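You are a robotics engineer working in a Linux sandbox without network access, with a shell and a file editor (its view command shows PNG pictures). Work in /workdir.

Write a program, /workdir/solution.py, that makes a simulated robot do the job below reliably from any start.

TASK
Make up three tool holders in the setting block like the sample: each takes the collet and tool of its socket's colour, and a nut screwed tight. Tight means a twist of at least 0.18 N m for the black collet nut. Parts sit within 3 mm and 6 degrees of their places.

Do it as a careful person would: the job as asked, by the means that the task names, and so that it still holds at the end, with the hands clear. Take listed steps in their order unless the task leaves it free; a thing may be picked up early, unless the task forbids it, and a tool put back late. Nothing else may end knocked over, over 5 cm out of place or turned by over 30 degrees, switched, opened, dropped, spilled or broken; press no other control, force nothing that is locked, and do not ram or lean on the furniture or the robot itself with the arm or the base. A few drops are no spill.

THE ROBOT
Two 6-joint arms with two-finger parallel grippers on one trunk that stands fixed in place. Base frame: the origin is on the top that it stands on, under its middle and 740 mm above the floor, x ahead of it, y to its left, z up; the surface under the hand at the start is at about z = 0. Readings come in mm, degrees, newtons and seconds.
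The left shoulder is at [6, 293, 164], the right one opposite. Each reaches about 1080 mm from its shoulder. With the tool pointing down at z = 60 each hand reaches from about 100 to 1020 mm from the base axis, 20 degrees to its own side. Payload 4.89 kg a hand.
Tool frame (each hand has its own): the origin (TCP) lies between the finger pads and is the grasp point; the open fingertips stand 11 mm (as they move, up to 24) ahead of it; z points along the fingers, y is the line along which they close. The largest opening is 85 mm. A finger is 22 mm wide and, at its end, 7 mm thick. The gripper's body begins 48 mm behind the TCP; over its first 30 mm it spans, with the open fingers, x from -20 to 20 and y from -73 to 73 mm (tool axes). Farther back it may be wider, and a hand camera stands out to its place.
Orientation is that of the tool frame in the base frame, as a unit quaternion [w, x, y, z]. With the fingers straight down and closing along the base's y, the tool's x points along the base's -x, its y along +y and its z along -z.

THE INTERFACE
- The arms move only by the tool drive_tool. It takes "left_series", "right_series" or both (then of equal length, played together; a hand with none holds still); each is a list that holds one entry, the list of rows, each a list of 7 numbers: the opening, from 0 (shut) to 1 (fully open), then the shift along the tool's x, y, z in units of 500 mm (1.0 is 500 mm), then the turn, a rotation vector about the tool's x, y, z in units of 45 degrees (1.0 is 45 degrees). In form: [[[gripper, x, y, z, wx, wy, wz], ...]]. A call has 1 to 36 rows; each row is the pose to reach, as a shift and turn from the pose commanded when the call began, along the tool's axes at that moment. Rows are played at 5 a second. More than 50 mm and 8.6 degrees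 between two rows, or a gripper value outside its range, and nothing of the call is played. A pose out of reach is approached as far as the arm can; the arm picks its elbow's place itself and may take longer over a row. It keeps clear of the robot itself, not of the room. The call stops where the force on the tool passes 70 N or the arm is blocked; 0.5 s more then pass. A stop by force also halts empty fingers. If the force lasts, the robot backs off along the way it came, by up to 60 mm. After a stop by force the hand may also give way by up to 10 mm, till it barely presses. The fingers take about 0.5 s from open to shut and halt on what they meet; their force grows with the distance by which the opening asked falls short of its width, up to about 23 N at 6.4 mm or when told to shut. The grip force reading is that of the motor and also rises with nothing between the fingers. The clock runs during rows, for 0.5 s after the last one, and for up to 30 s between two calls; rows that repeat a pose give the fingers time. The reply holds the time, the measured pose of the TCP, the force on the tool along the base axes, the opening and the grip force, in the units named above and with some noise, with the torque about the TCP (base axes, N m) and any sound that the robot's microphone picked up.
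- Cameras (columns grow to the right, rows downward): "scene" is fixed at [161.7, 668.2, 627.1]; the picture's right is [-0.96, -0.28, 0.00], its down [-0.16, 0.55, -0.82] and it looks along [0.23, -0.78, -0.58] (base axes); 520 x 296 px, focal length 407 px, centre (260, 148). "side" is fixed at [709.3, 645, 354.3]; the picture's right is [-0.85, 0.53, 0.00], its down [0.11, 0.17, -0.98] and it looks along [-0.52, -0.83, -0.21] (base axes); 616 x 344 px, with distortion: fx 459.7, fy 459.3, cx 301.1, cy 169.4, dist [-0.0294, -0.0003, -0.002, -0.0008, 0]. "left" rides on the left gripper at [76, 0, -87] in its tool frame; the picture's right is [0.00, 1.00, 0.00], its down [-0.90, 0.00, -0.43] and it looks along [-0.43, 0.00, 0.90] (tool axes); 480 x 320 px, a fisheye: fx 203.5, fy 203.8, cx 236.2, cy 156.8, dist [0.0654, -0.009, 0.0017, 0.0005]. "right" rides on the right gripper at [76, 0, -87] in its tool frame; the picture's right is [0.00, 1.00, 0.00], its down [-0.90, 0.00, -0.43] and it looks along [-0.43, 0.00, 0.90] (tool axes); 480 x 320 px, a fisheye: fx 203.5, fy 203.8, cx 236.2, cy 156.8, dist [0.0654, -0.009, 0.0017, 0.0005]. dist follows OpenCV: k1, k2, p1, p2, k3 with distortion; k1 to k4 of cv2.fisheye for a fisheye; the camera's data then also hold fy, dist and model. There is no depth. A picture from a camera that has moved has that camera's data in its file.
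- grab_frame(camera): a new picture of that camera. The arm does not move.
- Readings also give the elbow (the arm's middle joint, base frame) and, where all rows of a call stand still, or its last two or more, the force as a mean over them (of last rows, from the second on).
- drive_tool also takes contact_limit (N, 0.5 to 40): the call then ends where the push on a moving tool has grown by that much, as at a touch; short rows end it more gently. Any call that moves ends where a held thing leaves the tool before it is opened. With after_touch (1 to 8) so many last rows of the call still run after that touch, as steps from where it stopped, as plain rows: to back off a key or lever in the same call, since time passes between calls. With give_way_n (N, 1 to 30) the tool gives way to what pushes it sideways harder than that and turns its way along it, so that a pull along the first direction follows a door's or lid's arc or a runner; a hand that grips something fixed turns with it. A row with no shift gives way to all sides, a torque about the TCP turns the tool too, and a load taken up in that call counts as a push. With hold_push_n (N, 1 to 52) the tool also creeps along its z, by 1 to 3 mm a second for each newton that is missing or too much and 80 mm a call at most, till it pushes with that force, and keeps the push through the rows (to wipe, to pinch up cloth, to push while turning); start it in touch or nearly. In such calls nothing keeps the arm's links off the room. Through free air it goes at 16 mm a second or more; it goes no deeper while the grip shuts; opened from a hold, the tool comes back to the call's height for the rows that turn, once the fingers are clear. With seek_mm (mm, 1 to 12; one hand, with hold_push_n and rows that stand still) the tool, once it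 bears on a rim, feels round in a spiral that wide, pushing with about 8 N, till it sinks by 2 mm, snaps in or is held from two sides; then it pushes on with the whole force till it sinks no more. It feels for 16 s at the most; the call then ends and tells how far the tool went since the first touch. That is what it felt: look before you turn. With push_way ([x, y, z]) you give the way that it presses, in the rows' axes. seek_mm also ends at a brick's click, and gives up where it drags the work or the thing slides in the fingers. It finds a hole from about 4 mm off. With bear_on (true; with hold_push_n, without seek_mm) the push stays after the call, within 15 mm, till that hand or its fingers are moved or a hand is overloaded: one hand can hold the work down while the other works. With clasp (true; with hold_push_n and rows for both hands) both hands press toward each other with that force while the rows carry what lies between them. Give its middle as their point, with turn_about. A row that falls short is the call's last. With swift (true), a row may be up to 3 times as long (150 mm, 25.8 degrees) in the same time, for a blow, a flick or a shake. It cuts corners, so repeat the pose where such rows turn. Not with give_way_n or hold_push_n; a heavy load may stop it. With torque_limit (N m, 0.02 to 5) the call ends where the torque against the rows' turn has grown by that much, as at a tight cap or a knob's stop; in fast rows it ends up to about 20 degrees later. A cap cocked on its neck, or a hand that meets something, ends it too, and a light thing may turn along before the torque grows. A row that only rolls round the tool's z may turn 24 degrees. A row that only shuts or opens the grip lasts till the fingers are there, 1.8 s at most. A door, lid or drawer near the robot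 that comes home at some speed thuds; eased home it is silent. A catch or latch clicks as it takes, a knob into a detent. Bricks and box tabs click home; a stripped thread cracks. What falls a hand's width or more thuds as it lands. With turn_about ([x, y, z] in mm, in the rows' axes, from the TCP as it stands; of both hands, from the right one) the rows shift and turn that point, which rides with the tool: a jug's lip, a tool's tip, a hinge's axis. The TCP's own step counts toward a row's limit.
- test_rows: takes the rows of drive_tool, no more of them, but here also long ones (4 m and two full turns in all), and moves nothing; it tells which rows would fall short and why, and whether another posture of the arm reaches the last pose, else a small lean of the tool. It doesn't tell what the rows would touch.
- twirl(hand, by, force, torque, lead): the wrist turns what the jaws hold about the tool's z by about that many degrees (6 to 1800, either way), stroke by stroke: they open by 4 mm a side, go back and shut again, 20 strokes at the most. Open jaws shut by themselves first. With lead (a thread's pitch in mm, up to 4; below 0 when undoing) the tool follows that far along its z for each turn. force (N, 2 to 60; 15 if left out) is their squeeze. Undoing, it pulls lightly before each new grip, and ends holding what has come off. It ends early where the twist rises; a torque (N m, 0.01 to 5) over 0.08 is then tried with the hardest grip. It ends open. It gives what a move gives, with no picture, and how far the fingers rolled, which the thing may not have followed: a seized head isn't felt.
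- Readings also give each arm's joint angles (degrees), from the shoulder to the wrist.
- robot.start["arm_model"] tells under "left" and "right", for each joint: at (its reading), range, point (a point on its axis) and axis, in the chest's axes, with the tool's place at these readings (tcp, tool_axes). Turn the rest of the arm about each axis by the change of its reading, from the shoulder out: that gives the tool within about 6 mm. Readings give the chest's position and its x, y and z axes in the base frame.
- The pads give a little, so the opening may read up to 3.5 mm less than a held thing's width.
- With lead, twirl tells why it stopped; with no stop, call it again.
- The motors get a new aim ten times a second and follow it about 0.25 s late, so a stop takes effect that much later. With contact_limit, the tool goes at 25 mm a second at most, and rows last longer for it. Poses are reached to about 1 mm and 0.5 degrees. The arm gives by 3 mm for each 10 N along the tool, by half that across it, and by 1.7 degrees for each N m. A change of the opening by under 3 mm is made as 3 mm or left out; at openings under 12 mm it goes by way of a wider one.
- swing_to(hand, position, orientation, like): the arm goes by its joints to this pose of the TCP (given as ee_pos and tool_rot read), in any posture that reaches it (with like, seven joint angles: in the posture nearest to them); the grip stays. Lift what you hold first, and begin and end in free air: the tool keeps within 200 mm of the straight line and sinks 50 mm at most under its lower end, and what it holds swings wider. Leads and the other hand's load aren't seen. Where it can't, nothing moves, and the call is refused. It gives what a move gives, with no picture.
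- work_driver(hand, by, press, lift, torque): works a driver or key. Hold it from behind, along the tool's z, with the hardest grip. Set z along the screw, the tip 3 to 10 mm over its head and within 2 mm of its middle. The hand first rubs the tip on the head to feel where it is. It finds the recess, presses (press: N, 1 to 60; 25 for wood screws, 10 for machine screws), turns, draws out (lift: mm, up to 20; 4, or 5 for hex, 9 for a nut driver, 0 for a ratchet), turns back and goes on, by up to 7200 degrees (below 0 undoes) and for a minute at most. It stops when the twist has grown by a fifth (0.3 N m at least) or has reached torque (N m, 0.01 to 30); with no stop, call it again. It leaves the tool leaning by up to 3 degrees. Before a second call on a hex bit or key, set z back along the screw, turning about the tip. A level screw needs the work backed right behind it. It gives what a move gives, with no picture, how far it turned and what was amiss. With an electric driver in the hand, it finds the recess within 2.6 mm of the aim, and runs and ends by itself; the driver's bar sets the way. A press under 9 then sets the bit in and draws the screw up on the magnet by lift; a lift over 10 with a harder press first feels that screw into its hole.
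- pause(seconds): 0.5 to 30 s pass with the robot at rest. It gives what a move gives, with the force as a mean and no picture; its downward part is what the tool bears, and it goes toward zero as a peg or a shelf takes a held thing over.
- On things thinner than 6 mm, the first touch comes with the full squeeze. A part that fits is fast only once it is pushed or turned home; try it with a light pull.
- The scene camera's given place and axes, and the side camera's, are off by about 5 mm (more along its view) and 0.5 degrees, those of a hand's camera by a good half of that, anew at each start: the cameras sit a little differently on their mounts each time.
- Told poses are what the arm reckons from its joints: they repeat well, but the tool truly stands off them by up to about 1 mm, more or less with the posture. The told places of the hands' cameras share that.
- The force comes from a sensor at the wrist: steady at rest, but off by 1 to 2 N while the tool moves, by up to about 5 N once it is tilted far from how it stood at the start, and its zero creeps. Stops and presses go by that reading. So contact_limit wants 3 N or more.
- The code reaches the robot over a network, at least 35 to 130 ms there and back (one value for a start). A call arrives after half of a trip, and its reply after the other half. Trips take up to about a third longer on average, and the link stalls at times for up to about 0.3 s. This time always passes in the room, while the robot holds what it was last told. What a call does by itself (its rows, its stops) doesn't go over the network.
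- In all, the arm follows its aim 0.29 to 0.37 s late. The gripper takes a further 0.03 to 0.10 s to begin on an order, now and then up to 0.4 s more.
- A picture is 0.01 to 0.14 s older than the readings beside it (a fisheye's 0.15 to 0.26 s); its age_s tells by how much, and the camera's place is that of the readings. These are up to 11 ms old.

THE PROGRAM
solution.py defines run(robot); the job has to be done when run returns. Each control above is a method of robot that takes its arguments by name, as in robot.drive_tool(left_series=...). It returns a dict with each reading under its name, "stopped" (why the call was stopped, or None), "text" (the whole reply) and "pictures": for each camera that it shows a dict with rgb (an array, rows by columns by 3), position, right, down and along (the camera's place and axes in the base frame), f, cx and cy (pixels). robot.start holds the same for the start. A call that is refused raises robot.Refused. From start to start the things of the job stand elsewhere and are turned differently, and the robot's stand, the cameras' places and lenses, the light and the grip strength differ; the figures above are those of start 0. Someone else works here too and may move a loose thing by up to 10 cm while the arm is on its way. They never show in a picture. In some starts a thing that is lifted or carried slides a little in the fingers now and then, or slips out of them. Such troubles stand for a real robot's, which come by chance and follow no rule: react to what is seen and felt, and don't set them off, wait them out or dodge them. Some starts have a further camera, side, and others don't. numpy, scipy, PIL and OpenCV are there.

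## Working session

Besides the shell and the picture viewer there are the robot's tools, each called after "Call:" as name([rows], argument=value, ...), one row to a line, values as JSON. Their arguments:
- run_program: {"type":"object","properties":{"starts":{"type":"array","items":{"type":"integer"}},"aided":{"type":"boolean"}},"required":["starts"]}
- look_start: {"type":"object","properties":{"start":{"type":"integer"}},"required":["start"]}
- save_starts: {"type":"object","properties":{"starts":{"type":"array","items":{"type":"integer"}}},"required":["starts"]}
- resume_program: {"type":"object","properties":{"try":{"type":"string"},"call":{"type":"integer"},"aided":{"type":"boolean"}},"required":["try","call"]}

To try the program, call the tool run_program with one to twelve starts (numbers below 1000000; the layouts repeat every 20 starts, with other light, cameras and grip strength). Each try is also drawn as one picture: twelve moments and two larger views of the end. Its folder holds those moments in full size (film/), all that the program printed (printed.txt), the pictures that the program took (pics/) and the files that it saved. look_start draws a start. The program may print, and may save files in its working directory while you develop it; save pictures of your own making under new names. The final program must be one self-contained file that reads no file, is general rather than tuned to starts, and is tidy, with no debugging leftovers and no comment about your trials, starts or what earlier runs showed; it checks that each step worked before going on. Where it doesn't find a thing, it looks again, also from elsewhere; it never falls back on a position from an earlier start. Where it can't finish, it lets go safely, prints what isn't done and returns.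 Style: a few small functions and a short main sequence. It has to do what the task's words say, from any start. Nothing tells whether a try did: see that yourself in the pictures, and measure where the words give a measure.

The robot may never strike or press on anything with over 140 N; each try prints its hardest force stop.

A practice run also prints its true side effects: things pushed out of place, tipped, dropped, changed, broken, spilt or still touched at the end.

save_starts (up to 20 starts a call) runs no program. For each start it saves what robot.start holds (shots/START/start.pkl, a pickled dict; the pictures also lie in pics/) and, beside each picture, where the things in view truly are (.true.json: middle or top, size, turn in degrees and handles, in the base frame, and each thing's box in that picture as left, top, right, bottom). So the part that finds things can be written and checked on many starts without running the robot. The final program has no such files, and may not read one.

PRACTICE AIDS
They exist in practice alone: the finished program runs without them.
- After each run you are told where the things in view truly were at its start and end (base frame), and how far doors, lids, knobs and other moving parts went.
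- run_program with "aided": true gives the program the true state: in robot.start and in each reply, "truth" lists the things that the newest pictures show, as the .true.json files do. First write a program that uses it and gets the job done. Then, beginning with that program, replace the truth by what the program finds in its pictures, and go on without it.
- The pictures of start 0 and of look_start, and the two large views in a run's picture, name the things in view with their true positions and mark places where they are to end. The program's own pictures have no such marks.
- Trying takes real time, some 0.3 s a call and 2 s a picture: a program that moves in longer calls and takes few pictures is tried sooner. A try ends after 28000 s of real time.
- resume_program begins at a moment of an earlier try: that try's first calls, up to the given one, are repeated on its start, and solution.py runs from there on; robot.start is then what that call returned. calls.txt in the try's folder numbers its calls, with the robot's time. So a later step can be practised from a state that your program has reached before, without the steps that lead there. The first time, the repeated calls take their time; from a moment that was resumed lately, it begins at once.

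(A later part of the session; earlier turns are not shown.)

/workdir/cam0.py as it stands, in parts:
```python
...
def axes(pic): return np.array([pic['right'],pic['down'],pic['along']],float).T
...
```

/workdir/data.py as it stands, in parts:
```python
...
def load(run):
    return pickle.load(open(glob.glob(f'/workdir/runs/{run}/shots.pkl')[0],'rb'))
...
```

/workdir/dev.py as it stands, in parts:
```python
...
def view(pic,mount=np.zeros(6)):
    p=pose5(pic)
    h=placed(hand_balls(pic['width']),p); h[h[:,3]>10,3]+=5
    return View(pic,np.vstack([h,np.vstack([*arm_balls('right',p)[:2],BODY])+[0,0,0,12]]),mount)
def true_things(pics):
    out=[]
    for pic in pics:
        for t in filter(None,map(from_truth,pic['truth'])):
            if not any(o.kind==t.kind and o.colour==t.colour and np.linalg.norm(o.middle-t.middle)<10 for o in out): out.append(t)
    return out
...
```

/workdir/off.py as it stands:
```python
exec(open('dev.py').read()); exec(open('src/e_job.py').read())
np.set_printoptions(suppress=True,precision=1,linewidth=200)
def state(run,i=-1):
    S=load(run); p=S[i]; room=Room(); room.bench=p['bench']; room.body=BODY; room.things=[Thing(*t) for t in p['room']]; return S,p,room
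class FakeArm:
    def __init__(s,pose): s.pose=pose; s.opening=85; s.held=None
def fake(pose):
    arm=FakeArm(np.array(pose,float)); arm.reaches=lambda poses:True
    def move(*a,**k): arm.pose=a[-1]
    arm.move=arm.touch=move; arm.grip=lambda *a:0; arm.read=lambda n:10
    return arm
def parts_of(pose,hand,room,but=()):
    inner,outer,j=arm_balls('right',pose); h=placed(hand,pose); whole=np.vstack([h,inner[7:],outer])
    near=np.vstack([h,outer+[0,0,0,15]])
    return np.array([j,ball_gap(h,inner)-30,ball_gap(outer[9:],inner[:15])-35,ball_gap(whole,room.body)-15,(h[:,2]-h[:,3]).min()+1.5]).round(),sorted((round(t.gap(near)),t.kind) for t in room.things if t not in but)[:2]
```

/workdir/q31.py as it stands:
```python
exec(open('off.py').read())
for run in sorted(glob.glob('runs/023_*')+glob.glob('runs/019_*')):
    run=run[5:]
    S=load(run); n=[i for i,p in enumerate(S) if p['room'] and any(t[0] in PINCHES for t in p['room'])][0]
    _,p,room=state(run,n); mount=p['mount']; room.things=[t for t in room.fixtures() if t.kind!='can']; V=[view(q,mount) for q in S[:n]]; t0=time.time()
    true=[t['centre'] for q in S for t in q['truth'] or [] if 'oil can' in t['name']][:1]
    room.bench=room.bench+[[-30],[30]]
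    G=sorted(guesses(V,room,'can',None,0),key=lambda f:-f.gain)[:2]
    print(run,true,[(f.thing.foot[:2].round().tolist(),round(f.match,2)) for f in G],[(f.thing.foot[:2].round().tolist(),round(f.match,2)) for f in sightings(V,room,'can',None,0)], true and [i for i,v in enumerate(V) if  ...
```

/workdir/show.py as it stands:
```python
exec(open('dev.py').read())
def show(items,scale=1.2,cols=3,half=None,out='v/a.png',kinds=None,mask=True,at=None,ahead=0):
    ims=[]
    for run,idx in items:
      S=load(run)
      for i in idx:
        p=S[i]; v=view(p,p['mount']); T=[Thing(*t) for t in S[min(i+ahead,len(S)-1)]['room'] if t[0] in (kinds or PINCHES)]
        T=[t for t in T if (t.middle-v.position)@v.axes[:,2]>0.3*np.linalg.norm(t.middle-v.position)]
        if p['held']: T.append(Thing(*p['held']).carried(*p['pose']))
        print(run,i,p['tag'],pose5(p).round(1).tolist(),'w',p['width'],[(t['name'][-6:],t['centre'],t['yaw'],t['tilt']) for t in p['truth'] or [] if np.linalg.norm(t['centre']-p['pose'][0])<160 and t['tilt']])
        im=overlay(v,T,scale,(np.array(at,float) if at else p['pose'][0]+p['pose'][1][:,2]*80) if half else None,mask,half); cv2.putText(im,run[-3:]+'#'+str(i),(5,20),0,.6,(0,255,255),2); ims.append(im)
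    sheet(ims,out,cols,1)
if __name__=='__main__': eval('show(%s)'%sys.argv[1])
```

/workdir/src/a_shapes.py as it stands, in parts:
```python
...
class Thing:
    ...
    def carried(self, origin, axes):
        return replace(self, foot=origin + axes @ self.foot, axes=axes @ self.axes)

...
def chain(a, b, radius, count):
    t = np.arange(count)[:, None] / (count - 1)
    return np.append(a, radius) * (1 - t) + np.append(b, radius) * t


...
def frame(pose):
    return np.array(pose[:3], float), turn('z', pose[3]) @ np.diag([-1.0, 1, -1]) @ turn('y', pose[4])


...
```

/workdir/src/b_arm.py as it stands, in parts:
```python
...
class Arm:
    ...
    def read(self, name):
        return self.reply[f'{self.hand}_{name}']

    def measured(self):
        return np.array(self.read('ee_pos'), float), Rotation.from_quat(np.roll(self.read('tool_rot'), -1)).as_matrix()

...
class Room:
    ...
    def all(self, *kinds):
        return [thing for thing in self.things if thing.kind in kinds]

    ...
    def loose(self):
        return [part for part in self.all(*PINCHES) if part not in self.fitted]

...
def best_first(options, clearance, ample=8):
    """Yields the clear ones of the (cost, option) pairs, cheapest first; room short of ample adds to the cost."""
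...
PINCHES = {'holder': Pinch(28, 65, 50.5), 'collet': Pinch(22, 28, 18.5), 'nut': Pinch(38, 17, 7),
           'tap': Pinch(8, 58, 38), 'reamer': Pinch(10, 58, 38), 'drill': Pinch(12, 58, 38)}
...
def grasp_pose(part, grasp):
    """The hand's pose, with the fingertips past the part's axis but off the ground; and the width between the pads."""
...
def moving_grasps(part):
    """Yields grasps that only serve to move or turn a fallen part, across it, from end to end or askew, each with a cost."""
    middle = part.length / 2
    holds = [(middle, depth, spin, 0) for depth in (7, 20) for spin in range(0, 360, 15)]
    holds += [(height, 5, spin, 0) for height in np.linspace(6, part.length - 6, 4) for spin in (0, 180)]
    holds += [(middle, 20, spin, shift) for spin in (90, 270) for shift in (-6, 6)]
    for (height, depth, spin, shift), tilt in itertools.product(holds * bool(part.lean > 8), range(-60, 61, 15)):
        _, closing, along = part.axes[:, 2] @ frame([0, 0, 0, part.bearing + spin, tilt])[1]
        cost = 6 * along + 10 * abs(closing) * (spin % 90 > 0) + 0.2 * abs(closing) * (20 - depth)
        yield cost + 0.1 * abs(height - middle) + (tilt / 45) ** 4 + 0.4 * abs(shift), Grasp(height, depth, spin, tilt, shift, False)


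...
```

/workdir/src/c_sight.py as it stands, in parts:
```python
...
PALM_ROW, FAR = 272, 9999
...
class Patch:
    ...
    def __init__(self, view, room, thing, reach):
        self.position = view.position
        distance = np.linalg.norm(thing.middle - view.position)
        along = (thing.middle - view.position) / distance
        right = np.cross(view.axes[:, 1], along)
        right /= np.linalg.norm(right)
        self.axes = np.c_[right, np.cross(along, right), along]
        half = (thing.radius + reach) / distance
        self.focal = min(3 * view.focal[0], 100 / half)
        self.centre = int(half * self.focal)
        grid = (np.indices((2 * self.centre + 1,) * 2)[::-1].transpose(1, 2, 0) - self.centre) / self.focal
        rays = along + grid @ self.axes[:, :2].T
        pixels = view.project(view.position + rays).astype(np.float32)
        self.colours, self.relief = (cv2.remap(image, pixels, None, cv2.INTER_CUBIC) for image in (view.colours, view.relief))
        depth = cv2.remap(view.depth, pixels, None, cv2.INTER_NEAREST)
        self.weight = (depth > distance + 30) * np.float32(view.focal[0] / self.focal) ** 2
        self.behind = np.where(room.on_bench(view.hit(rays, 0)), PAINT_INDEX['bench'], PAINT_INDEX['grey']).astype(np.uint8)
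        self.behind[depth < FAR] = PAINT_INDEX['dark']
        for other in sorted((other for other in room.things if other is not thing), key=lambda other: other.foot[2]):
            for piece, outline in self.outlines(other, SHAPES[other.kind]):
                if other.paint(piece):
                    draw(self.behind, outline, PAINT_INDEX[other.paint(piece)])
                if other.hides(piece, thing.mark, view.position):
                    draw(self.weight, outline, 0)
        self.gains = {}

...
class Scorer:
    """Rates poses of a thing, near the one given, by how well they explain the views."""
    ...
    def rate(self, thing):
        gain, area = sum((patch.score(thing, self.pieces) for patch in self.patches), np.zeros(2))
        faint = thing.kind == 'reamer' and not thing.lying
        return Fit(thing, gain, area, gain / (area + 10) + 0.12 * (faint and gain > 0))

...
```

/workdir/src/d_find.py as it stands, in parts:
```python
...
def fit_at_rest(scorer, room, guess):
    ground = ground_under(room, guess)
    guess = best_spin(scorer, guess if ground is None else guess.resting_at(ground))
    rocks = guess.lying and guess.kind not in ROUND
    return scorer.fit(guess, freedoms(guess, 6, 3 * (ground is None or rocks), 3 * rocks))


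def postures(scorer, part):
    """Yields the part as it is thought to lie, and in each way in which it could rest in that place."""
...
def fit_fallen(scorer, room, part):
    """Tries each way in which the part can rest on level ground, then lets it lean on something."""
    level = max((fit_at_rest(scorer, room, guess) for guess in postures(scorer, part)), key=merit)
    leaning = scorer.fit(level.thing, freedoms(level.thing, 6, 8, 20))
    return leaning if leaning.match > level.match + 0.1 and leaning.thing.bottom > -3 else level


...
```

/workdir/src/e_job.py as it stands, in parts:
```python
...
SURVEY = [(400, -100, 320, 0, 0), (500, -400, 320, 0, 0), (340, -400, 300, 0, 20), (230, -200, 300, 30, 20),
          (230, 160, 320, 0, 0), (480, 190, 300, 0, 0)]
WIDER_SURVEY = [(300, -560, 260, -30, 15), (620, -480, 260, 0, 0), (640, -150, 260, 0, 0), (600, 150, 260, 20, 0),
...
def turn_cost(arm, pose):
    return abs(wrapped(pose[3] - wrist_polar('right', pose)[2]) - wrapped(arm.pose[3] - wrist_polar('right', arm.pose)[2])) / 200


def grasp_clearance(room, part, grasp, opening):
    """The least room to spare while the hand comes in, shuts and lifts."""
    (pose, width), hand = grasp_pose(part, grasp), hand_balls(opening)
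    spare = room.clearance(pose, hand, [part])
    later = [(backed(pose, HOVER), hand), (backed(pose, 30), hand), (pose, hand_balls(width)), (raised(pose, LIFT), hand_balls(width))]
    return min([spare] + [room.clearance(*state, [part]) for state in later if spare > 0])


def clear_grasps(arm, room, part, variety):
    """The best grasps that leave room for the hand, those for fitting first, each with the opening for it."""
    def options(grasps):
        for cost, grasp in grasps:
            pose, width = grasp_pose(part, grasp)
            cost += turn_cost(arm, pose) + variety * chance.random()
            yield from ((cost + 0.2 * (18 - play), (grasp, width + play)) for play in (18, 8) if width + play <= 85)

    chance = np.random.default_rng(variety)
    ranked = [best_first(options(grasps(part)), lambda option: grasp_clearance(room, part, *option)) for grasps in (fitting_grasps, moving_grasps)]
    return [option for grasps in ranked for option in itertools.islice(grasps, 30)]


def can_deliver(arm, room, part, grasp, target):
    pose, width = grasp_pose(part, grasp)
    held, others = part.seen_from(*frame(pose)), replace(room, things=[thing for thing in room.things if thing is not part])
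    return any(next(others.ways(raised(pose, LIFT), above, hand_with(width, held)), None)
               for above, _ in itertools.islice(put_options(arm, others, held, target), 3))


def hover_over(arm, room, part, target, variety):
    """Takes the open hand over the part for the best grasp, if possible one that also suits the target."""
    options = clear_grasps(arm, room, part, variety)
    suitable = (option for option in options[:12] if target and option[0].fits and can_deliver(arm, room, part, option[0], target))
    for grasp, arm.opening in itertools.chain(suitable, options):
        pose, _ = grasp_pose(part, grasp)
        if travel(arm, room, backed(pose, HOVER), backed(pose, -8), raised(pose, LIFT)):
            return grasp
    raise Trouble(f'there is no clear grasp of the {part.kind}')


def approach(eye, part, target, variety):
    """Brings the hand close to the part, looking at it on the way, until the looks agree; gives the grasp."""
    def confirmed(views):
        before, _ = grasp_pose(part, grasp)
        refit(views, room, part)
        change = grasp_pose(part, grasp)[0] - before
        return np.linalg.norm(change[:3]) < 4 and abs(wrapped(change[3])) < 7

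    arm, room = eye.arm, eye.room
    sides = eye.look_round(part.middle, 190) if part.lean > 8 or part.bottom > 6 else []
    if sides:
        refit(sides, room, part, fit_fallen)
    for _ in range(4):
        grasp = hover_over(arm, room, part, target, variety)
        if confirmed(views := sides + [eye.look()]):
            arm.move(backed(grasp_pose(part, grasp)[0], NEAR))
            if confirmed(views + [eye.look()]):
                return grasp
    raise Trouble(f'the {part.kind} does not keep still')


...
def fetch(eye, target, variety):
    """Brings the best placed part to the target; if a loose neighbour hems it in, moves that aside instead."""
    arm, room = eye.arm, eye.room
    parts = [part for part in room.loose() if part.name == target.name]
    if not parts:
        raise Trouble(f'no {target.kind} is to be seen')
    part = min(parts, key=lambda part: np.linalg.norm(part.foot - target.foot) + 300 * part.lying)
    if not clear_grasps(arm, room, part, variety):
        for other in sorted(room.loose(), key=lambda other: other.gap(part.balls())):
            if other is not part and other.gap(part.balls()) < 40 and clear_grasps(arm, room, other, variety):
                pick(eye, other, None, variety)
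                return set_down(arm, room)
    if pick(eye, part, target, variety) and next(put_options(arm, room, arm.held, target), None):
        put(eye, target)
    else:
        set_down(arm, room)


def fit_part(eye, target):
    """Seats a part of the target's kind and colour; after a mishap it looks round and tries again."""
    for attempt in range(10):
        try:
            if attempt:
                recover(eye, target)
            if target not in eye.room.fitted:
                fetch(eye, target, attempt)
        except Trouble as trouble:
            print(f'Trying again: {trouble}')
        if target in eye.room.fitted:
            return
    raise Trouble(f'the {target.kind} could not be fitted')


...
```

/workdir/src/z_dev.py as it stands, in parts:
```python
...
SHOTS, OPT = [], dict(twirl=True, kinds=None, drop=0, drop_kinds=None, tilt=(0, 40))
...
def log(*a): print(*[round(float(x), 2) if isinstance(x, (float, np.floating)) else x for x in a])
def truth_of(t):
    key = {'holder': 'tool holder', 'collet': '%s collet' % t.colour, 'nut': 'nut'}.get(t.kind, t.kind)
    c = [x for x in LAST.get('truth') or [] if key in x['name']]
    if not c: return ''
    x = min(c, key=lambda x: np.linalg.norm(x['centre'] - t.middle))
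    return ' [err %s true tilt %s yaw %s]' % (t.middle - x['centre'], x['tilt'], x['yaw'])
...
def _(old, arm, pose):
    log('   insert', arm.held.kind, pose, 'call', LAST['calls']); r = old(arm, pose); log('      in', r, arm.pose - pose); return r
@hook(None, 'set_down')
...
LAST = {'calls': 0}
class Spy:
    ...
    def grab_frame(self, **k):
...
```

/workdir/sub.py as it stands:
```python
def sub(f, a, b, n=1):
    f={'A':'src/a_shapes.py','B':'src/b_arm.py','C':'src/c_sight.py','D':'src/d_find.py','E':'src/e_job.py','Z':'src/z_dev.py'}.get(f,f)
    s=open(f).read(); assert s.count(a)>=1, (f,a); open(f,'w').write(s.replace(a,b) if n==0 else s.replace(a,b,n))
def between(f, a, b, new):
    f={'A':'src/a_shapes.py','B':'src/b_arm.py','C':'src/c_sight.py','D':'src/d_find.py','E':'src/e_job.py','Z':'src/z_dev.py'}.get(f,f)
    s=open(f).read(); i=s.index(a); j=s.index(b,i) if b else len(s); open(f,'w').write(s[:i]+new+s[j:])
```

```bash
cd /workdir; cut -c1-200 runs/023_start280/log.txt | grep -B6 -A4 "fell short"; echo =====; cut -c1-200 runs/023_start296/log.txt | grep -A22 -m1 "no clear grasp"; grep -B1 -A2 "new collet/blue" runs/023_start296/log.txt | cut -c1-200 | head -5; echo =====; cut -c1-200 runs/023_start282/log.txt | grep -A26 "DROP reamer"
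```

```text
     new collet/yellow [116.3 -317.7 8.8] lean 83 hd -5 0.41
   refit #65 collet/yellow [116.2 -316.4 8.1] lean 83 hd -8 m 0.41  [err [1.4 -0.7 0.1] true tilt 83 yaw 88.0] real 0
PICK collet/yellow [116.2 -316.4 8.1] lean 83 hd -8 [133.9 -307.3 25.2 82.2 45.0] MOVING [16.5 7.0 90.0 45.0 0.0] open 52.46 t 534.2 real 11
   refit #66 collet/yellow [116.2 -317.3 8.1] lean 83 hd -7 m 0.39  [err [1.5 -1.2 0.1] true tilt 83 yaw 88.0] real 0
   refit #67 collet/yellow [116.0 -319.0 8.1] lean 83 hd -3 m 0.4  [err [1.4 -1.9 0.1] true tilt 83 yaw 88.0] real 1
   STOP short at [133.8 -309.0 38.9 86.6 45.2] aim [132.9 -308.5 85.2 86.7 45.0] F [0.5 1.0 -1.8] w 33.3 t 545.4 call 400
Trying again: the arm fell short
   STOP short at [133.8 -309.0 38.9 86.6 45.2] aim [133.8 -309.0 98.9 86.6 45.2] F [0.4 1.0 -2.1] w 33.3 t 547.9 call 402
   STOP the force on the tool changed by as much at [198.0 50.7 28.1 60.2 34.8] aim [200.0 50.0 23.7 60.0 35.0] F [0.3 1.0 -0.5] w 33.3 t 557.2 call 405
   SET DOWN at [198.0 50.7 88.1 60.2 34.8]
STOCK #70 3 views, real 1 gone [] missing []
=====
Trying again: there is no clear grasp of the collet
Trying again: there is no clear grasp of the collet
PICK collet/blue [20.8 -314.4 -0.5] lean 0 hd 0 [11.7 -298.8 38.5 300.0 -45.0] fits open 39.95 t 617.4 real 14
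   refit #71 collet/blue [21.1 -312.2 0.0] lean 0 hd 0 m 0.68  [err [0.1 0.8 -0.5] true tilt 0 yaw -65.0] real 0
   refit #72 collet/blue [21.3 -312.5 0.0] lean 0 hd 0 m 0.6  [err [0.3 0.5 -0.5] true tilt 0 yaw -65.0] real 0
   insert collet [200.3 -62.9 105.2 270.0 -45.0] call 552
      in True [-0.2 0.6 0.0 -360.0 0.0]
PICK collet/red [241.6 -434.7 -0.3] lean 0 hd 0 [250.1 -429.8 44.6 210.0 -30.0] fits open 39.95 t 647.3 real 7
   refit #74 collet/red [241.6 -435.2 0.0] lean 0 hd 0 m 0.43  [err [0.6 -1.2 -0.5] true tilt 0 yaw -174.0] real 0
   refit #75 collet/red [241.8 -435.6 0.0] lean 0 hd 0 m 0.46  [err [0.8 -1.6 -0.5] true tilt 0 yaw -174.0] real 0
   insert collet [195.3 0.1 111.2 300.0 -29.9] call 573
      in True [0.6 0.9 0.0 -360.0 0.0]
PICK tap/yellow [241.7 -263.3 1.7] lean 0 hd 0 [241.7 -263.3 64.2 255.0 0.0] fits open 25.98 t 675.9 real 4
   refit #77 tap/yellow [242.0 -263.3 4.0] lean 0 hd 0 m 1.08  [err [1.0 -0.3 -0.5] true tilt 0 yaw -57.0] real 0
   refit #78 tap/yellow [241.8 -263.3 4.0] lean 0 hd 0 m 0.96  [err [0.8 -0.3 -0.5] true tilt 0 yaw -57.0] real 0
   insert tap [199.8 -152.2 123.9 285.0 0.1] call 593
      in True [0.0 0.0 0.0 -360.0 0.0]
PICK nut [297.6 -163.4 -1.4] lean 0 hd 0 [297.6 -163.4 28.6 270.0 0.0] fits open 54.4 t 702.3 real 4
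   refit #80 nut [297.8 -163.2 0.0] lean 0 hd 0 m 0.63  [err [0.8 -1.2 -0.5] true tilt 0 yaw 87.0] real 0
   refit #81 nut [297.6 -163.1 0.0] lean 0 hd 0 m 0.47  [err [0.6 -1.1 -0.5] true tilt 0 yaw 87.0] real 0
DROP nut [297.6 -163.1 90.0 -90.0 15.3]
Trying again: dropped on purpose
   inspect #84 False nut [200.2 -152.6 45.7] lean 0 hd 90 m -0.08  [err [-97.8 -68.6 40.2] true tilt 150 yaw -82.0]
STOCK #23 24 views, real 4 gone [] missing []
     new collet/blue [20.8 -314.4 -0.5] lean 0 hd 0 0.3
PICK holder [149.9 -23.0 0.1] lean 0 hd 93 [149.9 -23.0 74.4 30.0 0.0] fits open 45.9 t 159.4 real 6
   refit #24 holder [149.7 -22.8 0.0] lean 0 hd 89 m 0.62  [err [0.7 -0.8 -0.2] true tilt 0 yaw -88.0] real 0
=====
DROP reamer [367.6 -462.0 126.4 -135.0 39.5]
Trying again: dropped on purpose
STOCK #44 3 views, real 1 gone [] missing []
     new reamer/blue [467.9 -538.0 4.8] lean 90 hd -139 0.54
   refit #47 reamer/blue [468.5 -537.5 5.0] lean 90 hd -138 m 0.52  [err [0.3 -0.4 0.0] true tilt 90 yaw 132.0] real 0
PICK reamer/blue [468.5 -537.5 5.0] lean 90 hd -138 [436.6 -565.9 27.7 -138.3 30.0] MOVING [40.5 20.0 0.0 30.0 0.0] open 28.0 t 414.7 real 7
   refit #48 reamer/blue [468.5 -537.5 5.0] lean 90 hd -138 m 0.63  [err [0.3 -0.4 0.0] true tilt 90 yaw 132.0] real 0
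   refit #49 reamer/blue [468.5 -537.4 5.0] lean 90 hd -138 m 0.61  [err [0.3 -0.5 0.0] true tilt 90 yaw 132.0] real 0
   STOP the force on the tool changed by as much at [549.5 -449.6 27.9 -119.8 30.2] aim [550.0 -450.0 24.2 -120.0 30.0] F [-0.6 -0.3 0.8] w 9.6 t 432.6 call 317
   SET DOWN at [549.5 -449.6 87.9 -119.8 30.2]
STOCK #52 3 views, real 0 gone [] missing []
     new reamer/blue [570.5 -412.9 4.6] lean 90 hd -120 0.56
Trying again: the reamer is not where it was
STOCK #58 3 views, real 0 gone [] missing []
     new reamer/blue [591.8 -323.2 5.0] lean 90 hd -120 0.58
   refit #61 reamer/blue [592.4 -323.5 5.0] lean 90 hd -121 m 0.5  [err [-0.3 -0.3 0.0] true tilt 90 yaw 150.0] real 0
PICK reamer/blue [592.4 -323.5 5.0] lean 90 hd -121 [560.1 -377.7 26.1 -120.7 45.0] fits open 27.67 t 510.2 real 6
   refit #62 reamer/blue [592.0 -323.5 5.0] lean 90 hd -121 m 0.56  [err [-0.6 -0.4 0.0] true tilt 90 yaw 150.0] real 0
   refit #63 reamer/blue [592.1 -323.2 5.0] lean 90 hd -121 m 0.56  [err [-0.4 -0.1 0.0] true tilt 90 yaw 150.0] real 0
   insert reamer [280.7 -120.8 124.0 330.0 -44.9] call 400
      in True [0.7 0.5 0.0 -360.0 0.0]
PICK nut [130.5 -307.1 -0.2] lean 0 hd 0 [132.8 -298.5 32.2 255.0 -30.0] fits open 54.32 t 542.6 real 6
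   refit #65 nut [129.8 -309.4 0.0] lean 0 hd 0 m 0.17  [err [-1.2 -3.4 -0.5] true tilt 0 yaw 94.0] real 0
Trying again: the nut is not where it was
STOCK #69 3 views, real 1 gone [] missing []
     new nut [131.0 -306.8 -1.8] lean 0 hd 0 0.61
PICK nut [131.0 -306.8 -1.8] lean 0 hd 0 [133.3 -298.2 30.6 255.0 -30.0] fits open 54.32 t 571.5 real 8
```

```bash
cd /workdir; cut -c1-200 runs/023_start295/log.txt | grep -B7 -A12 "missed the nut"; echo =====; cut -c1-200 runs/023_start299/log.txt | grep -B5 -A8 "missed the collet"
```

```text
Trying again: dropped on purpose
STOCK #68 3 views, real 1 gone [] missing []
     new nut [457.1 -223.6 21.4] lean 180 hd 180 0.47
   refit #71 nut [456.9 -223.2 23.0] lean 180 hd 180 m 0.42  [err [0.9 -1.2 -0.5] true tilt 180 yaw 19.0] real 1
PICK nut [456.9 -223.2 23.0] lean 180 hd 180 [465.9 -223.2 32.6 0.0 30.0] MOVING [6.0 5.0 0.0 30.0 0.0] open 54.4 t 614.7 real 21
   refit #72 nut [456.9 -223.2 23.0] lean 180 hd 180 m 0.41  [err [0.9 -1.2 -0.5] true tilt 180 yaw 19.0] real 0
   refit #73 nut [457.1 -223.1 23.0] lean 180 hd 180 m 0.4  [err [1.1 -1.1 -0.5] true tilt 180 yaw 19.0] real 1
Trying again: the fingers missed the nut
STOCK #76 3 views, real 1 gone [] missing []
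     new nut [427.2 -152.5 21.5] lean 180 hd 180 0.5
   refit #79 nut [427.0 -152.1 23.0] lean 180 hd 180 m 0.48  [err [-0.0 -1.1 -0.5] true tilt 180 yaw 26.0] real 0
PICK nut [427.0 -152.1 23.0] lean 180 hd 180 [418.0 -152.1 32.6 0.0 -30.0] MOVING [6.0 5.0 0.0 -30.0 0.0] open 54.4 t 673.0 real 14
   refit #80 nut [427.0 -152.3 23.0] lean 180 hd 180 m 0.46  [err [-0.0 -1.3 -0.5] true tilt 180 yaw 26.0] real 0
   refit #81 nut [426.8 -152.1 23.0] lean 180 hd 180 m 0.38  [err [-0.2 -1.1 -0.5] true tilt 180 yaw 26.0] real 0
   STOP the force on the tool changed by as much at [500.4 -200.2 28.8 -240.0 56.2] aim [500.0 -200.0 24.7 -240.0 56.0] F [0.6 -0.3 4.1] w 37.2 t 693.4 call 501
   SET DOWN at [500.4 -200.2 88.8 -240.0 56.2]
STOCK #84 3 views, real 1 gone [] missing []
     new nut [502.2 -211.0 17.4] lean 90 hd -60 0.61
PICK nut [531.2 270.9 0.1] lean 0 hd 0 [531.2 270.9 30.1 0.0 0.0] fits open 54.4 t 720.1 real 8
   refit #85 nut [531.3 271.5 0.0] lean 0 hd 0 m 0.45  [err [0.3 -1.5 -0.5] true tilt 0 yaw 165.0] real 0
=====
   insert collet [300.6 -201.4 107.8 15.0 -0.0] call 361
      in True [-0.2 0.4 0.0 0.0 0.0]
PICK collet/blue [392.6 -463.7 0.1] lean 0 hd 0 [392.6 -463.7 42.7 330.0 0.0] fits open 39.95 t 546.8 real 6
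   refit #55 collet/blue [392.8 -463.7 0.0] lean 0 hd 0 m 0.57  [err [0.8 1.3 -0.5] true tilt 0 yaw -140.0] real 0
   refit #56 collet/blue [392.9 -463.5 0.0] lean 0 hd 0 m 0.49  [err [0.9 1.5 -0.5] true tilt 0 yaw -140.0] real 0
Trying again: the fingers missed the collet
STOCK #59 3 views, real 1 gone [] missing []
     new collet/blue [393.8 -557.3 -0.0] lean 0 hd 0 0.51
PICK collet/blue [393.8 -557.3 -0.0] lean 0 hd 0 [393.8 -557.3 42.6 165.0 0.0] fits open 39.95 t 575.6 real 5
   refit #60 collet/blue [394.1 -557.2 0.0] lean 0 hd 0 m 0.37  [err [1.1 0.8 -0.5] true tilt 0 yaw -134.0] real 0
   refit #61 collet/blue [394.0 -557.4 0.0] lean 0 hd 0 m 0.48  [err [1.0 0.6 -0.5] true tilt 0 yaw -134.0] real 0
   insert collet [300.4 -129.4 108.3 240.0 -0.2] call 404
      in True [-0.6 -0.2 0.0 -360.0 0.0]
PICK collet/red [412.6 -308.3 -0.9] lean 0 hd 0 [412.6 -308.3 41.7 210.0 0.0] fits open 39.95 t 601.3 real 5
```

```bash
cd /workdir; cut -c1-200 runs/023_start282/log.txt | grep -A16 "PICK nut \[131.0"; python show.py "[('023_start282',[65,66,70,71,75,76])],scale=1.0,cols=3" | cut -c1-120
```

```text
PICK nut [131.0 -306.8 -1.8] lean 0 hd 0 [133.3 -298.2 30.6 255.0 -30.0] fits open 54.32 t 571.5 real 8
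Trying again: the nut is not where it was
STOCK #72 2 views, real 1 gone [] missing []
     new nut [130.9 -307.1 -1.2] lean 0 hd 0 0.52
PICK nut [130.9 -307.1 -1.2] lean 0 hd 0 [133.2 -298.5 31.2 75.0 30.0] fits open 54.32 t 598.9 real 13
   refit #73 nut [131.1 -307.2 0.0] lean 0 hd 0 m 0.82  [err [0.1 -1.2 -0.5] true tilt 0 yaw 94.0] real 0
   refit #74 nut [131.0 -307.0 0.0] lean 0 hd 0 m 0.78  [err [0.0 -1.0 -0.5] true tilt 0 yaw 94.0] real 0
   insert nut [301.4 -122.6 110.2 75.0 30.3] call 476
   STOP the force on the tool changed by as much at [301.3 -122.5 110.8 75.2 30.4] aim [301.1 -123.4 110.2 75.0 30.3] F [-0.1 0.0 1.5] w 36.7 t 621.1 call 480
      in True [-0.1 0.1 0.6 0.2 0.1]
PICK drill/red [370.8 -412.6 2.8] lean 0 hd 0 [370.8 -412.6 65.2 15.0 0.0] fits open 29.97 t 628.1 real 4
   refit #76 drill/red [369.8 -413.3 4.0] lean 0 hd 0 m 0.42  [err [-1.2 -1.3 -0.5] true tilt 0 yaw -93.0] real 0
   refit #77 drill/red [370.1 -412.8 4.0] lean 0 hd 0 m 0.39  [err [-0.9 -0.8 -0.5] true tilt 0 yaw -93.0] real 0
DROP drill [349.1 -134.8 194.5 62.0 -38.3]
Trying again: dropped on purpose
   inspect #80 False drill/red [299.0 -59.1 48.8] lean 0 hd -90 m -0.47  [err [-58.0 120.9 86.3] true tilt 90 yaw -157.0]
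STOCK #80 3 views, real 3 gone [] missing []
023_start282 65 approach [147.0, -243.0, 132.2, -105.0, -30.2] w 54.7 []
023_start282 66 approach [139.6, -273.7, 80.3, -105.0, -29.8] w 54.7 []
023_start282 70 approach [147.4, -243.2, 130.0, -105.2, -30.2] w 54.5 []
023_start282 71 look_from [50.5, -199.0, 162.8, 73.5, -0.0] w 85.2 []
023_start282 75 put [301.2, -122.6, 180.5, 75.2, 30.4] w 48.7 []
023_start282 76 approach [370.6, -412.4, 181.1, 14.9, -0.1] w 30.0 []
```

View /workdir/v/a.png

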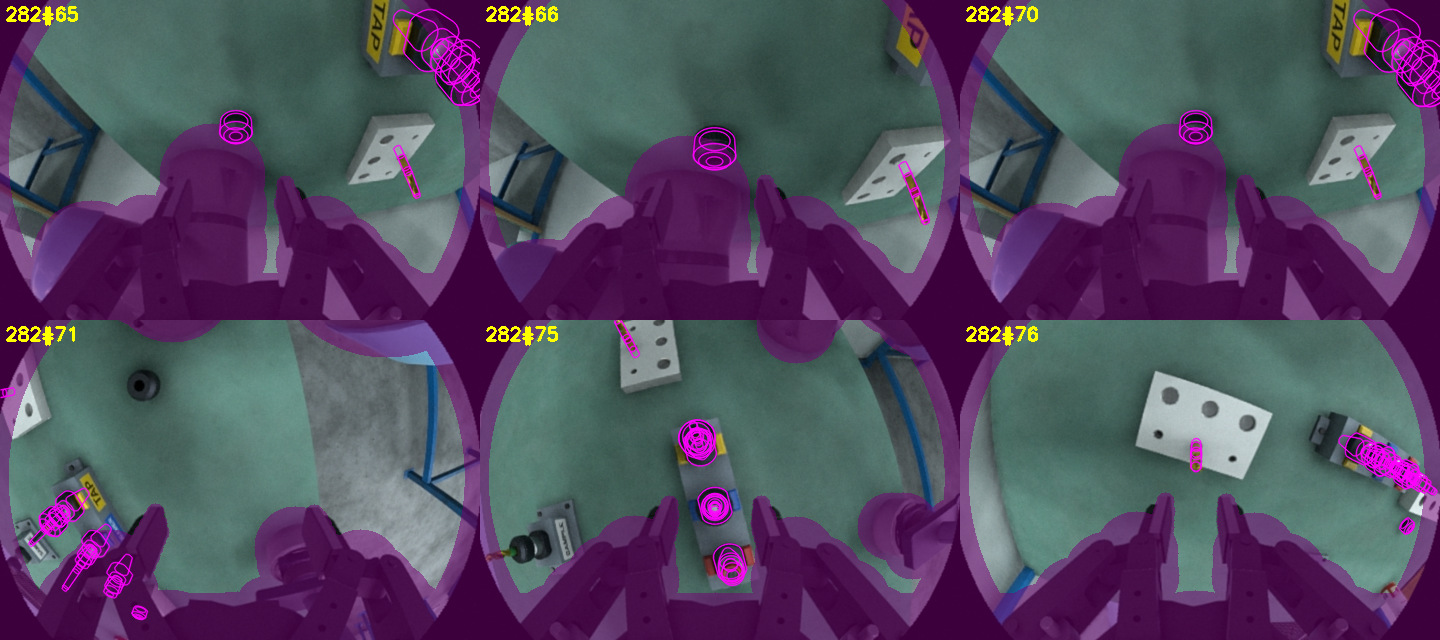

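```bash
cd /workdir; cat > /tmp/ed.py <<'E'
exec(open('sub.py').read())
sub('E', """          (230, 160, 320, 0, 0), (480, 190, 300, 0, 0)]""", """          (230, 160, 320, 0, 0), (480, 190, 300, 0, 0), (520, 200, 300, 0, -20)]""")
sub('B', """        cost = 6 * along + 10 * abs(closing) * (spin % 90 > 0) + 0.2 * abs(closing) * (20 - depth)""",
"""        cost = 6 * along + 30 * (along > 0.8) + 10 * abs(closing) * (spin % 90 > 0) + 0.2 * abs(closing) * (20 - depth)""")
sub('E', """if part.lean > 8 or part.bottom > 6 else []""", """if part.lean > 8 or part.bottom > 6 or variety else []""")
sub('E', "for attempt in range(10):", "for attempt in range(15):")
between('E', "def clear_grasps(", "def can_deliver(", '''def clear_grasps(arm, room, part, variety):
    """Yields the best clear grasp for each turn of the hand, those for fitting first, each with the opening for it."""
    def options(grasps):
        for cost, grasp in grasps:
            pose, width = grasp_pose(part, grasp)
            cost += turn_cost(arm, pose) + variety * chance.random()
            yield from ((cost + 0.2 * (18 - play), (grasp, width + play)) for play in (18, 8) if width + play <= 85)

    chance = np.random.default_rng(variety)
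    for grasps in (fitting_grasps, moving_grasps):
        turns = set()
        for grasp, opening in best_first(options(grasps(part)), lambda option: grasp_clearance(room, part, *option)):
            if (grasp.spin, grasp.tilt) not in turns:
                turns.add((grasp.spin, grasp.tilt))
                yield grasp, opening


''')
sub('E', """    options = clear_grasps(arm, room, part, variety)
    suitable = (option for option in options[:12] if target and option[0].fits and can_deliver(arm, room, part, option[0], target))
    for grasp, arm.opening in itertools.chain(suitable, options):""", """    options = clear_grasps(arm, room, part, variety)
    best = list(itertools.islice(options, 10))
    suitable = (option for option in best if target and option[0].fits and can_deliver(arm, room, part, option[0], target))
    for grasp, arm.opening in itertools.chain(suitable, best, itertools.islice(options, 60)):""")
sub('E', """    if not clear_grasps(arm, room, part, variety):""", """    if not any(clear_grasps(arm, room, part, variety)):""")
sub('E', """ < 40 and clear_grasps(arm, room, other, variety):""", """ < 40 and any(clear_grasps(arm, room, other, variety)):""")
sub('C', """        self.weight = (depth > distance + 30) * np.float32""", """        self.weight = (depth >= (distance + 30 if thing.colour else FAR)) * np.float32""")
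sub('Z', """    log('   insert', arm.held.kind, pose, 'call', LAST['calls']); r""", """    if abs(pose[4]) > 35 and OPT.get('held'): arm.robot.grab_frame(camera='right'); log('   held', truth_of(arm.held.carried(*arm.measured())), 'way', frame(arm.pose)[1][:, 2] * 10)
    log('   insert', arm.held.kind, pose, 'call', LAST['calls']); r""")
E
python /tmp/ed.py; cat > q34.py <<'E'
exec(open('off.py').read())
S,p,room=state('023_start286',32); part=[t for t in room.all('holder') if t.foot[2]<-3][0]
for idx in ([29,30,31],[35,36,37],[41,42],[46,47,48]):
    V=[view(S[i],p['mount']) for i in idx]; sc=Scorer(V,room,part,25)
    print([(round(f.thing.lean),round(f.gain),round(f.match,2)) for f in (fit_at_rest(sc,room,g) for g in postures(sc,part))], fit_fallen(sc,room,part).thing.lean)
S,p,room=state('023_start282',65); part=min(room.all('nut'),key=lambda t:t.foot[0])
for idx in ([65],[65,66],[70]):
    V=[view(S[i],p['mount']) for i in idx]; f=fit_at_rest(Scorer(V,room,part,25),room,part); print(f.thing.foot,f.match,f.area,Scorer(V[-1:],room,part).rate(f.thing).match)
E
python q34.py; python q31.py | head -0
```

```text
[(0, 806, np.float64(0.22)), (0, 806, np.float64(0.22)), (67, 763, np.float64(0.23)), (69, 263, np.float64(0.08)), (91, 397, np.float64(0.11)), (91, 275, np.float64(0.07)), (180, 1028, np.float64(0.6))] 180.0
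[(0, 838, np.float64(0.23)), (0, 837, np.float64(0.23)), (69, 314, np.float64(0.08)), (69, 181, np.float64(0.05)), (92, 260, np.float64(0.07)), (92, 95, np.float64(0.03)), (180, 985, np.float64(0.58))] 0.0
[(0, 788, np.float64(0.32)), (0, 790, np.float64(0.32)), (68, 313, np.float64(0.14)), (54, 583, np.float64(0.27)), (91, 347, np.float64(0.15)), (91, 232, np.float64(0.09)), (180, 836, np.float64(0.72))] 0.0
[(0, 837, np.float64(0.22)), (0, 834, np.float64(0.22)), (69, 358, np.float64(0.1)), (70, 44, np.float64(0.01)), (91, 297, np.float64(0.08)), (91, 127, np.float64(0.03)), (180, 1021, np.float64(0.6))] 0.0
[ 129.8 -308.5    0. ] 0.4749274017792871 494.41412353515625 0.4768888391061077
[ 129.9 -308.1    0. ] 0.4131485109893308 1080.5908203125 0.3596414982738376
[ 129.8 -308.2    0. ] 0.504279982166741 454.0972900390625 0.5056553250802195Traceback (most recent call last):
  File "/workdir/q31.py", line 9, in <module>
    print(run,true,[(f.thing.foot[:2].round().tolist(),round(f.match,2)) for f in G],[(f.thing.foot[:2].round().tolist(),round(f.match,2)) for f in sightings(V,room,'can',None,0)], true and [i for i,v in enumerate(V) if v.shows(np.r_[true[0][:2],155])],flush=True)
    ~~~~~^^^^^^^^^^^^^^^^^^^^^^^^^^^^^^^^^^^^^^^^^^^^^^^^^^^^^^^^^^^^^^^^^^^^^^^^^^^^^^^^^^^^^^^^^^^^^^^^^^^^^^^^^^^^^^^^^^^^^^^^^^^^^^^^^^^^^^^^^^^^^^^^^^^^^^^^^^^^^^^^^^^^^^^^^^^^^^^^^^^^^^^^^^^^^^^^^^^^^^^^^^^^^^^^^^^^^^^^^^^^^^^^^^^^^^^^^^^^^^^^^^^^^^^^^^^^^^^
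BrokenPipeError: [Errno 32] Broken pipe
Exception ignored on flushing sys.stdout:
BrokenPipeError: [Errno 32] Broken pipe
```

```bash
cd /workdir; cat dev.py | head -60; cat > q35.py <<'E'
exec(open('off.py').read())
import pickle
runs=sorted(glob.glob('runs/023_*')+glob.glob('runs/020_*'))[int(sys.argv[1])::2]; out=[]; rng=np.random.default_rng(0)
for run in runs:
    run=run[5:]; S=load(run); n=[i for i,p in enumerate(S) if p['room'] and any(t[0] in PINCHES for t in p['room'])][0]; i=n; seen=set()
    while i<len(S)-3:
        if not all(S[j]['tag']=='look_from' and S[j]['pose'][0][2]<230 for j in (i,i+1,i+2)): i+=1; continue
        _,p,room=state(run,min(i+3,len(S)-1)); V=[view(S[j],p['mount']) for j in (i,i+1,i+2)]; focus=np.mean([v.position for v in V],axis=0)
        for t in true_things(S[i:i+3]):
            if t.kind in ('holder','collet','nut') and np.linalg.norm((t.middle-focus)[:2])<90 and t.bottom<3 and (key:=(t.kind,*(t.middle//5))) not in seen:
                seen.add(key); c=[x for x in room.loose() if x.kind==t.kind and np.linalg.norm(x.middle-t.middle)<25]
                if not c: continue
                part=c[0]; sc=Scorer(V,room,part,25); fits=[fit_at_rest(sc,room,g) for g in postures(sc,part)]
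                out.append((run,i,t.kind,t.lean,[(f.thing.lean,f.gain,f.area,np.degrees(np.arccos(np.clip(f.thing.axes[:,2]@t.axes[:,2],-1,1)))) for f in fits]))
        i+=3
pickle.dump(out,open('/tmp/post%s.pkl'%sys.argv[1],'wb'))
E
(timeout 550 python q35.py 0 & timeout 550 python q35.py 1; wait)
```

```text
import sys,pickle,time,glob
exec(''.join(open(f'/workdir/src/{n}.py').read() for n in ('a_shapes','b_arm','c_sight')))
import os
if os.path.exists('/workdir/src/d_find.py'): exec(open('/workdir/src/d_find.py').read())
from data import load,RUNS
from sheet import sheet
exec('KIND='+open('/workdir/t_plan.py').read().split('KIND=')[1].split('def layout')[0])
PARK=np.array([-105.0, 870, 350, 110, 0]); BODY=np.vstack([MAST,*arm_balls('left',PARK)[:2]])
def pose5(pic):
    o,A=pic['pose']; return np.r_[o,heading(A[:,1])-90,np.degrees(np.arctan2(A[2,0],-A[2,2]))]
def view(pic,mount=np.zeros(6)):
    p=pose5(pic)
    h=placed(hand_balls(pic['width']),p); h[h[:,3]>10,3]+=5
    return View(pic,np.vstack([h,np.vstack([*arm_balls('right',p)[:2],BODY])+[0,0,0,12]]),mount)
def true_things(pics):
    out=[]
    for pic in pics:
        for t in filter(None,map(from_truth,pic['truth'])):
            if not any(o.kind==t.kind and o.colour==t.colour and np.linalg.norm(o.middle-t.middle)<10 for o in out): out.append(t)
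    return out
def true_block(S):
    s=[t for t in true_things(S[:9]) if t.kind=='sample'][0].foot-[270,0,0]
    return [Thing('socket',s+[0,72*(i-1),0],turn('z',90),c) for i,c in enumerate(COLOURS)]+[Thing('tab',s+[0,117*i,0],turn('z',90)) for i in(-1,1)]
def overlay(v,things,scale=3,crop=None,mask=False,half=45):
    im=v.picture['rgb'][...,::-1].copy()
    if mask: im[v.open==0]=im[v.open==0]//2+np.uint8([60,0,60])
    im=cv2.resize(im,None,fx=scale,fy=scale,interpolation=cv2.INTER_CUBIC)
    for t in things:
        for p in SHAPES[t.kind]:
            P=t.foot+p.corners@t.axes.T
            if ((P-v.position)@v.axes[:,2]).min()>0: cv2.polylines(im,[cv2.convexHull((((v.project(P)+.5)*scale-.5)*16).astype(np.int32))],True,(255,0,255),1,cv2.LINE_AA,4)
    if crop is not None:
        c=((v.project(crop)+.5)*scale).astype(int); h=int(half*scale); c=np.clip(c,0,np.array(im.shape[1::-1])); im=np.pad(im,((h,h),(h,h),(0,0)))[c[1]:c[1]+2*h,c[0]:c[0]+2*h]
    return im
def surveyed(ri):
    mount,th,bench=pickle.load(open(f'/tmp/sv{ri}.pkl','rb')); room=Room(); room.bench=bench; room.things=[Thing(*t) for t in th]
    return mount,room
def gainpic(p,thing,paint,size=200):
    g=p.gain(paint)/max(p.weight.max(),1e-6)
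    im=np.dstack([np.clip(-g,0,1),np.zeros_like(g),np.clip(g,0,1)])*255+np.clip(1-abs(g),0,1)[...,None]*[0,60,0]
    im=cv2.resize(im.astype(np.uint8),(size,size),interpolation=cv2.INTER_LINEAR); k=size/g.shape[0]
    for piece,o in p.outlines(thing,SHAPES[thing.kind]): cv2.polylines(im,[cv2.convexHull((((o+.5)*k-.5)*16).astype(np.int32))],True,(255,255,255),1,cv2.LINE_AA,4)
    return im
def rgbpic(v,p,thing,size=200,lines=False):
    grid=(np.indices((size,size))[::-1].transpose(1,2,0)+.5)*(2*p.centre+1)/size-.5-p.centre
    px=v.project(v.position+p.axes[:,2]+grid/p.focal@p.axes[:,:2].T).astype(np.float32)
    im=cv2.remap(v.picture['rgb'][...,::-1].copy(),px,None,cv2.INTER_CUBIC); k=size/(2*p.centre+1)
    im=(255*(im/255.)**0.7).astype(np.uint8)
    if lines:
        for piece,o in p.outlines(thing,SHAPES[thing.kind]): cv2.polylines(im,[cv2.convexHull((((o+.5)*k-.5)*16).astype(np.int32))],True,(255,0,255),1,cv2.LINE_AA,4)
    return im
```

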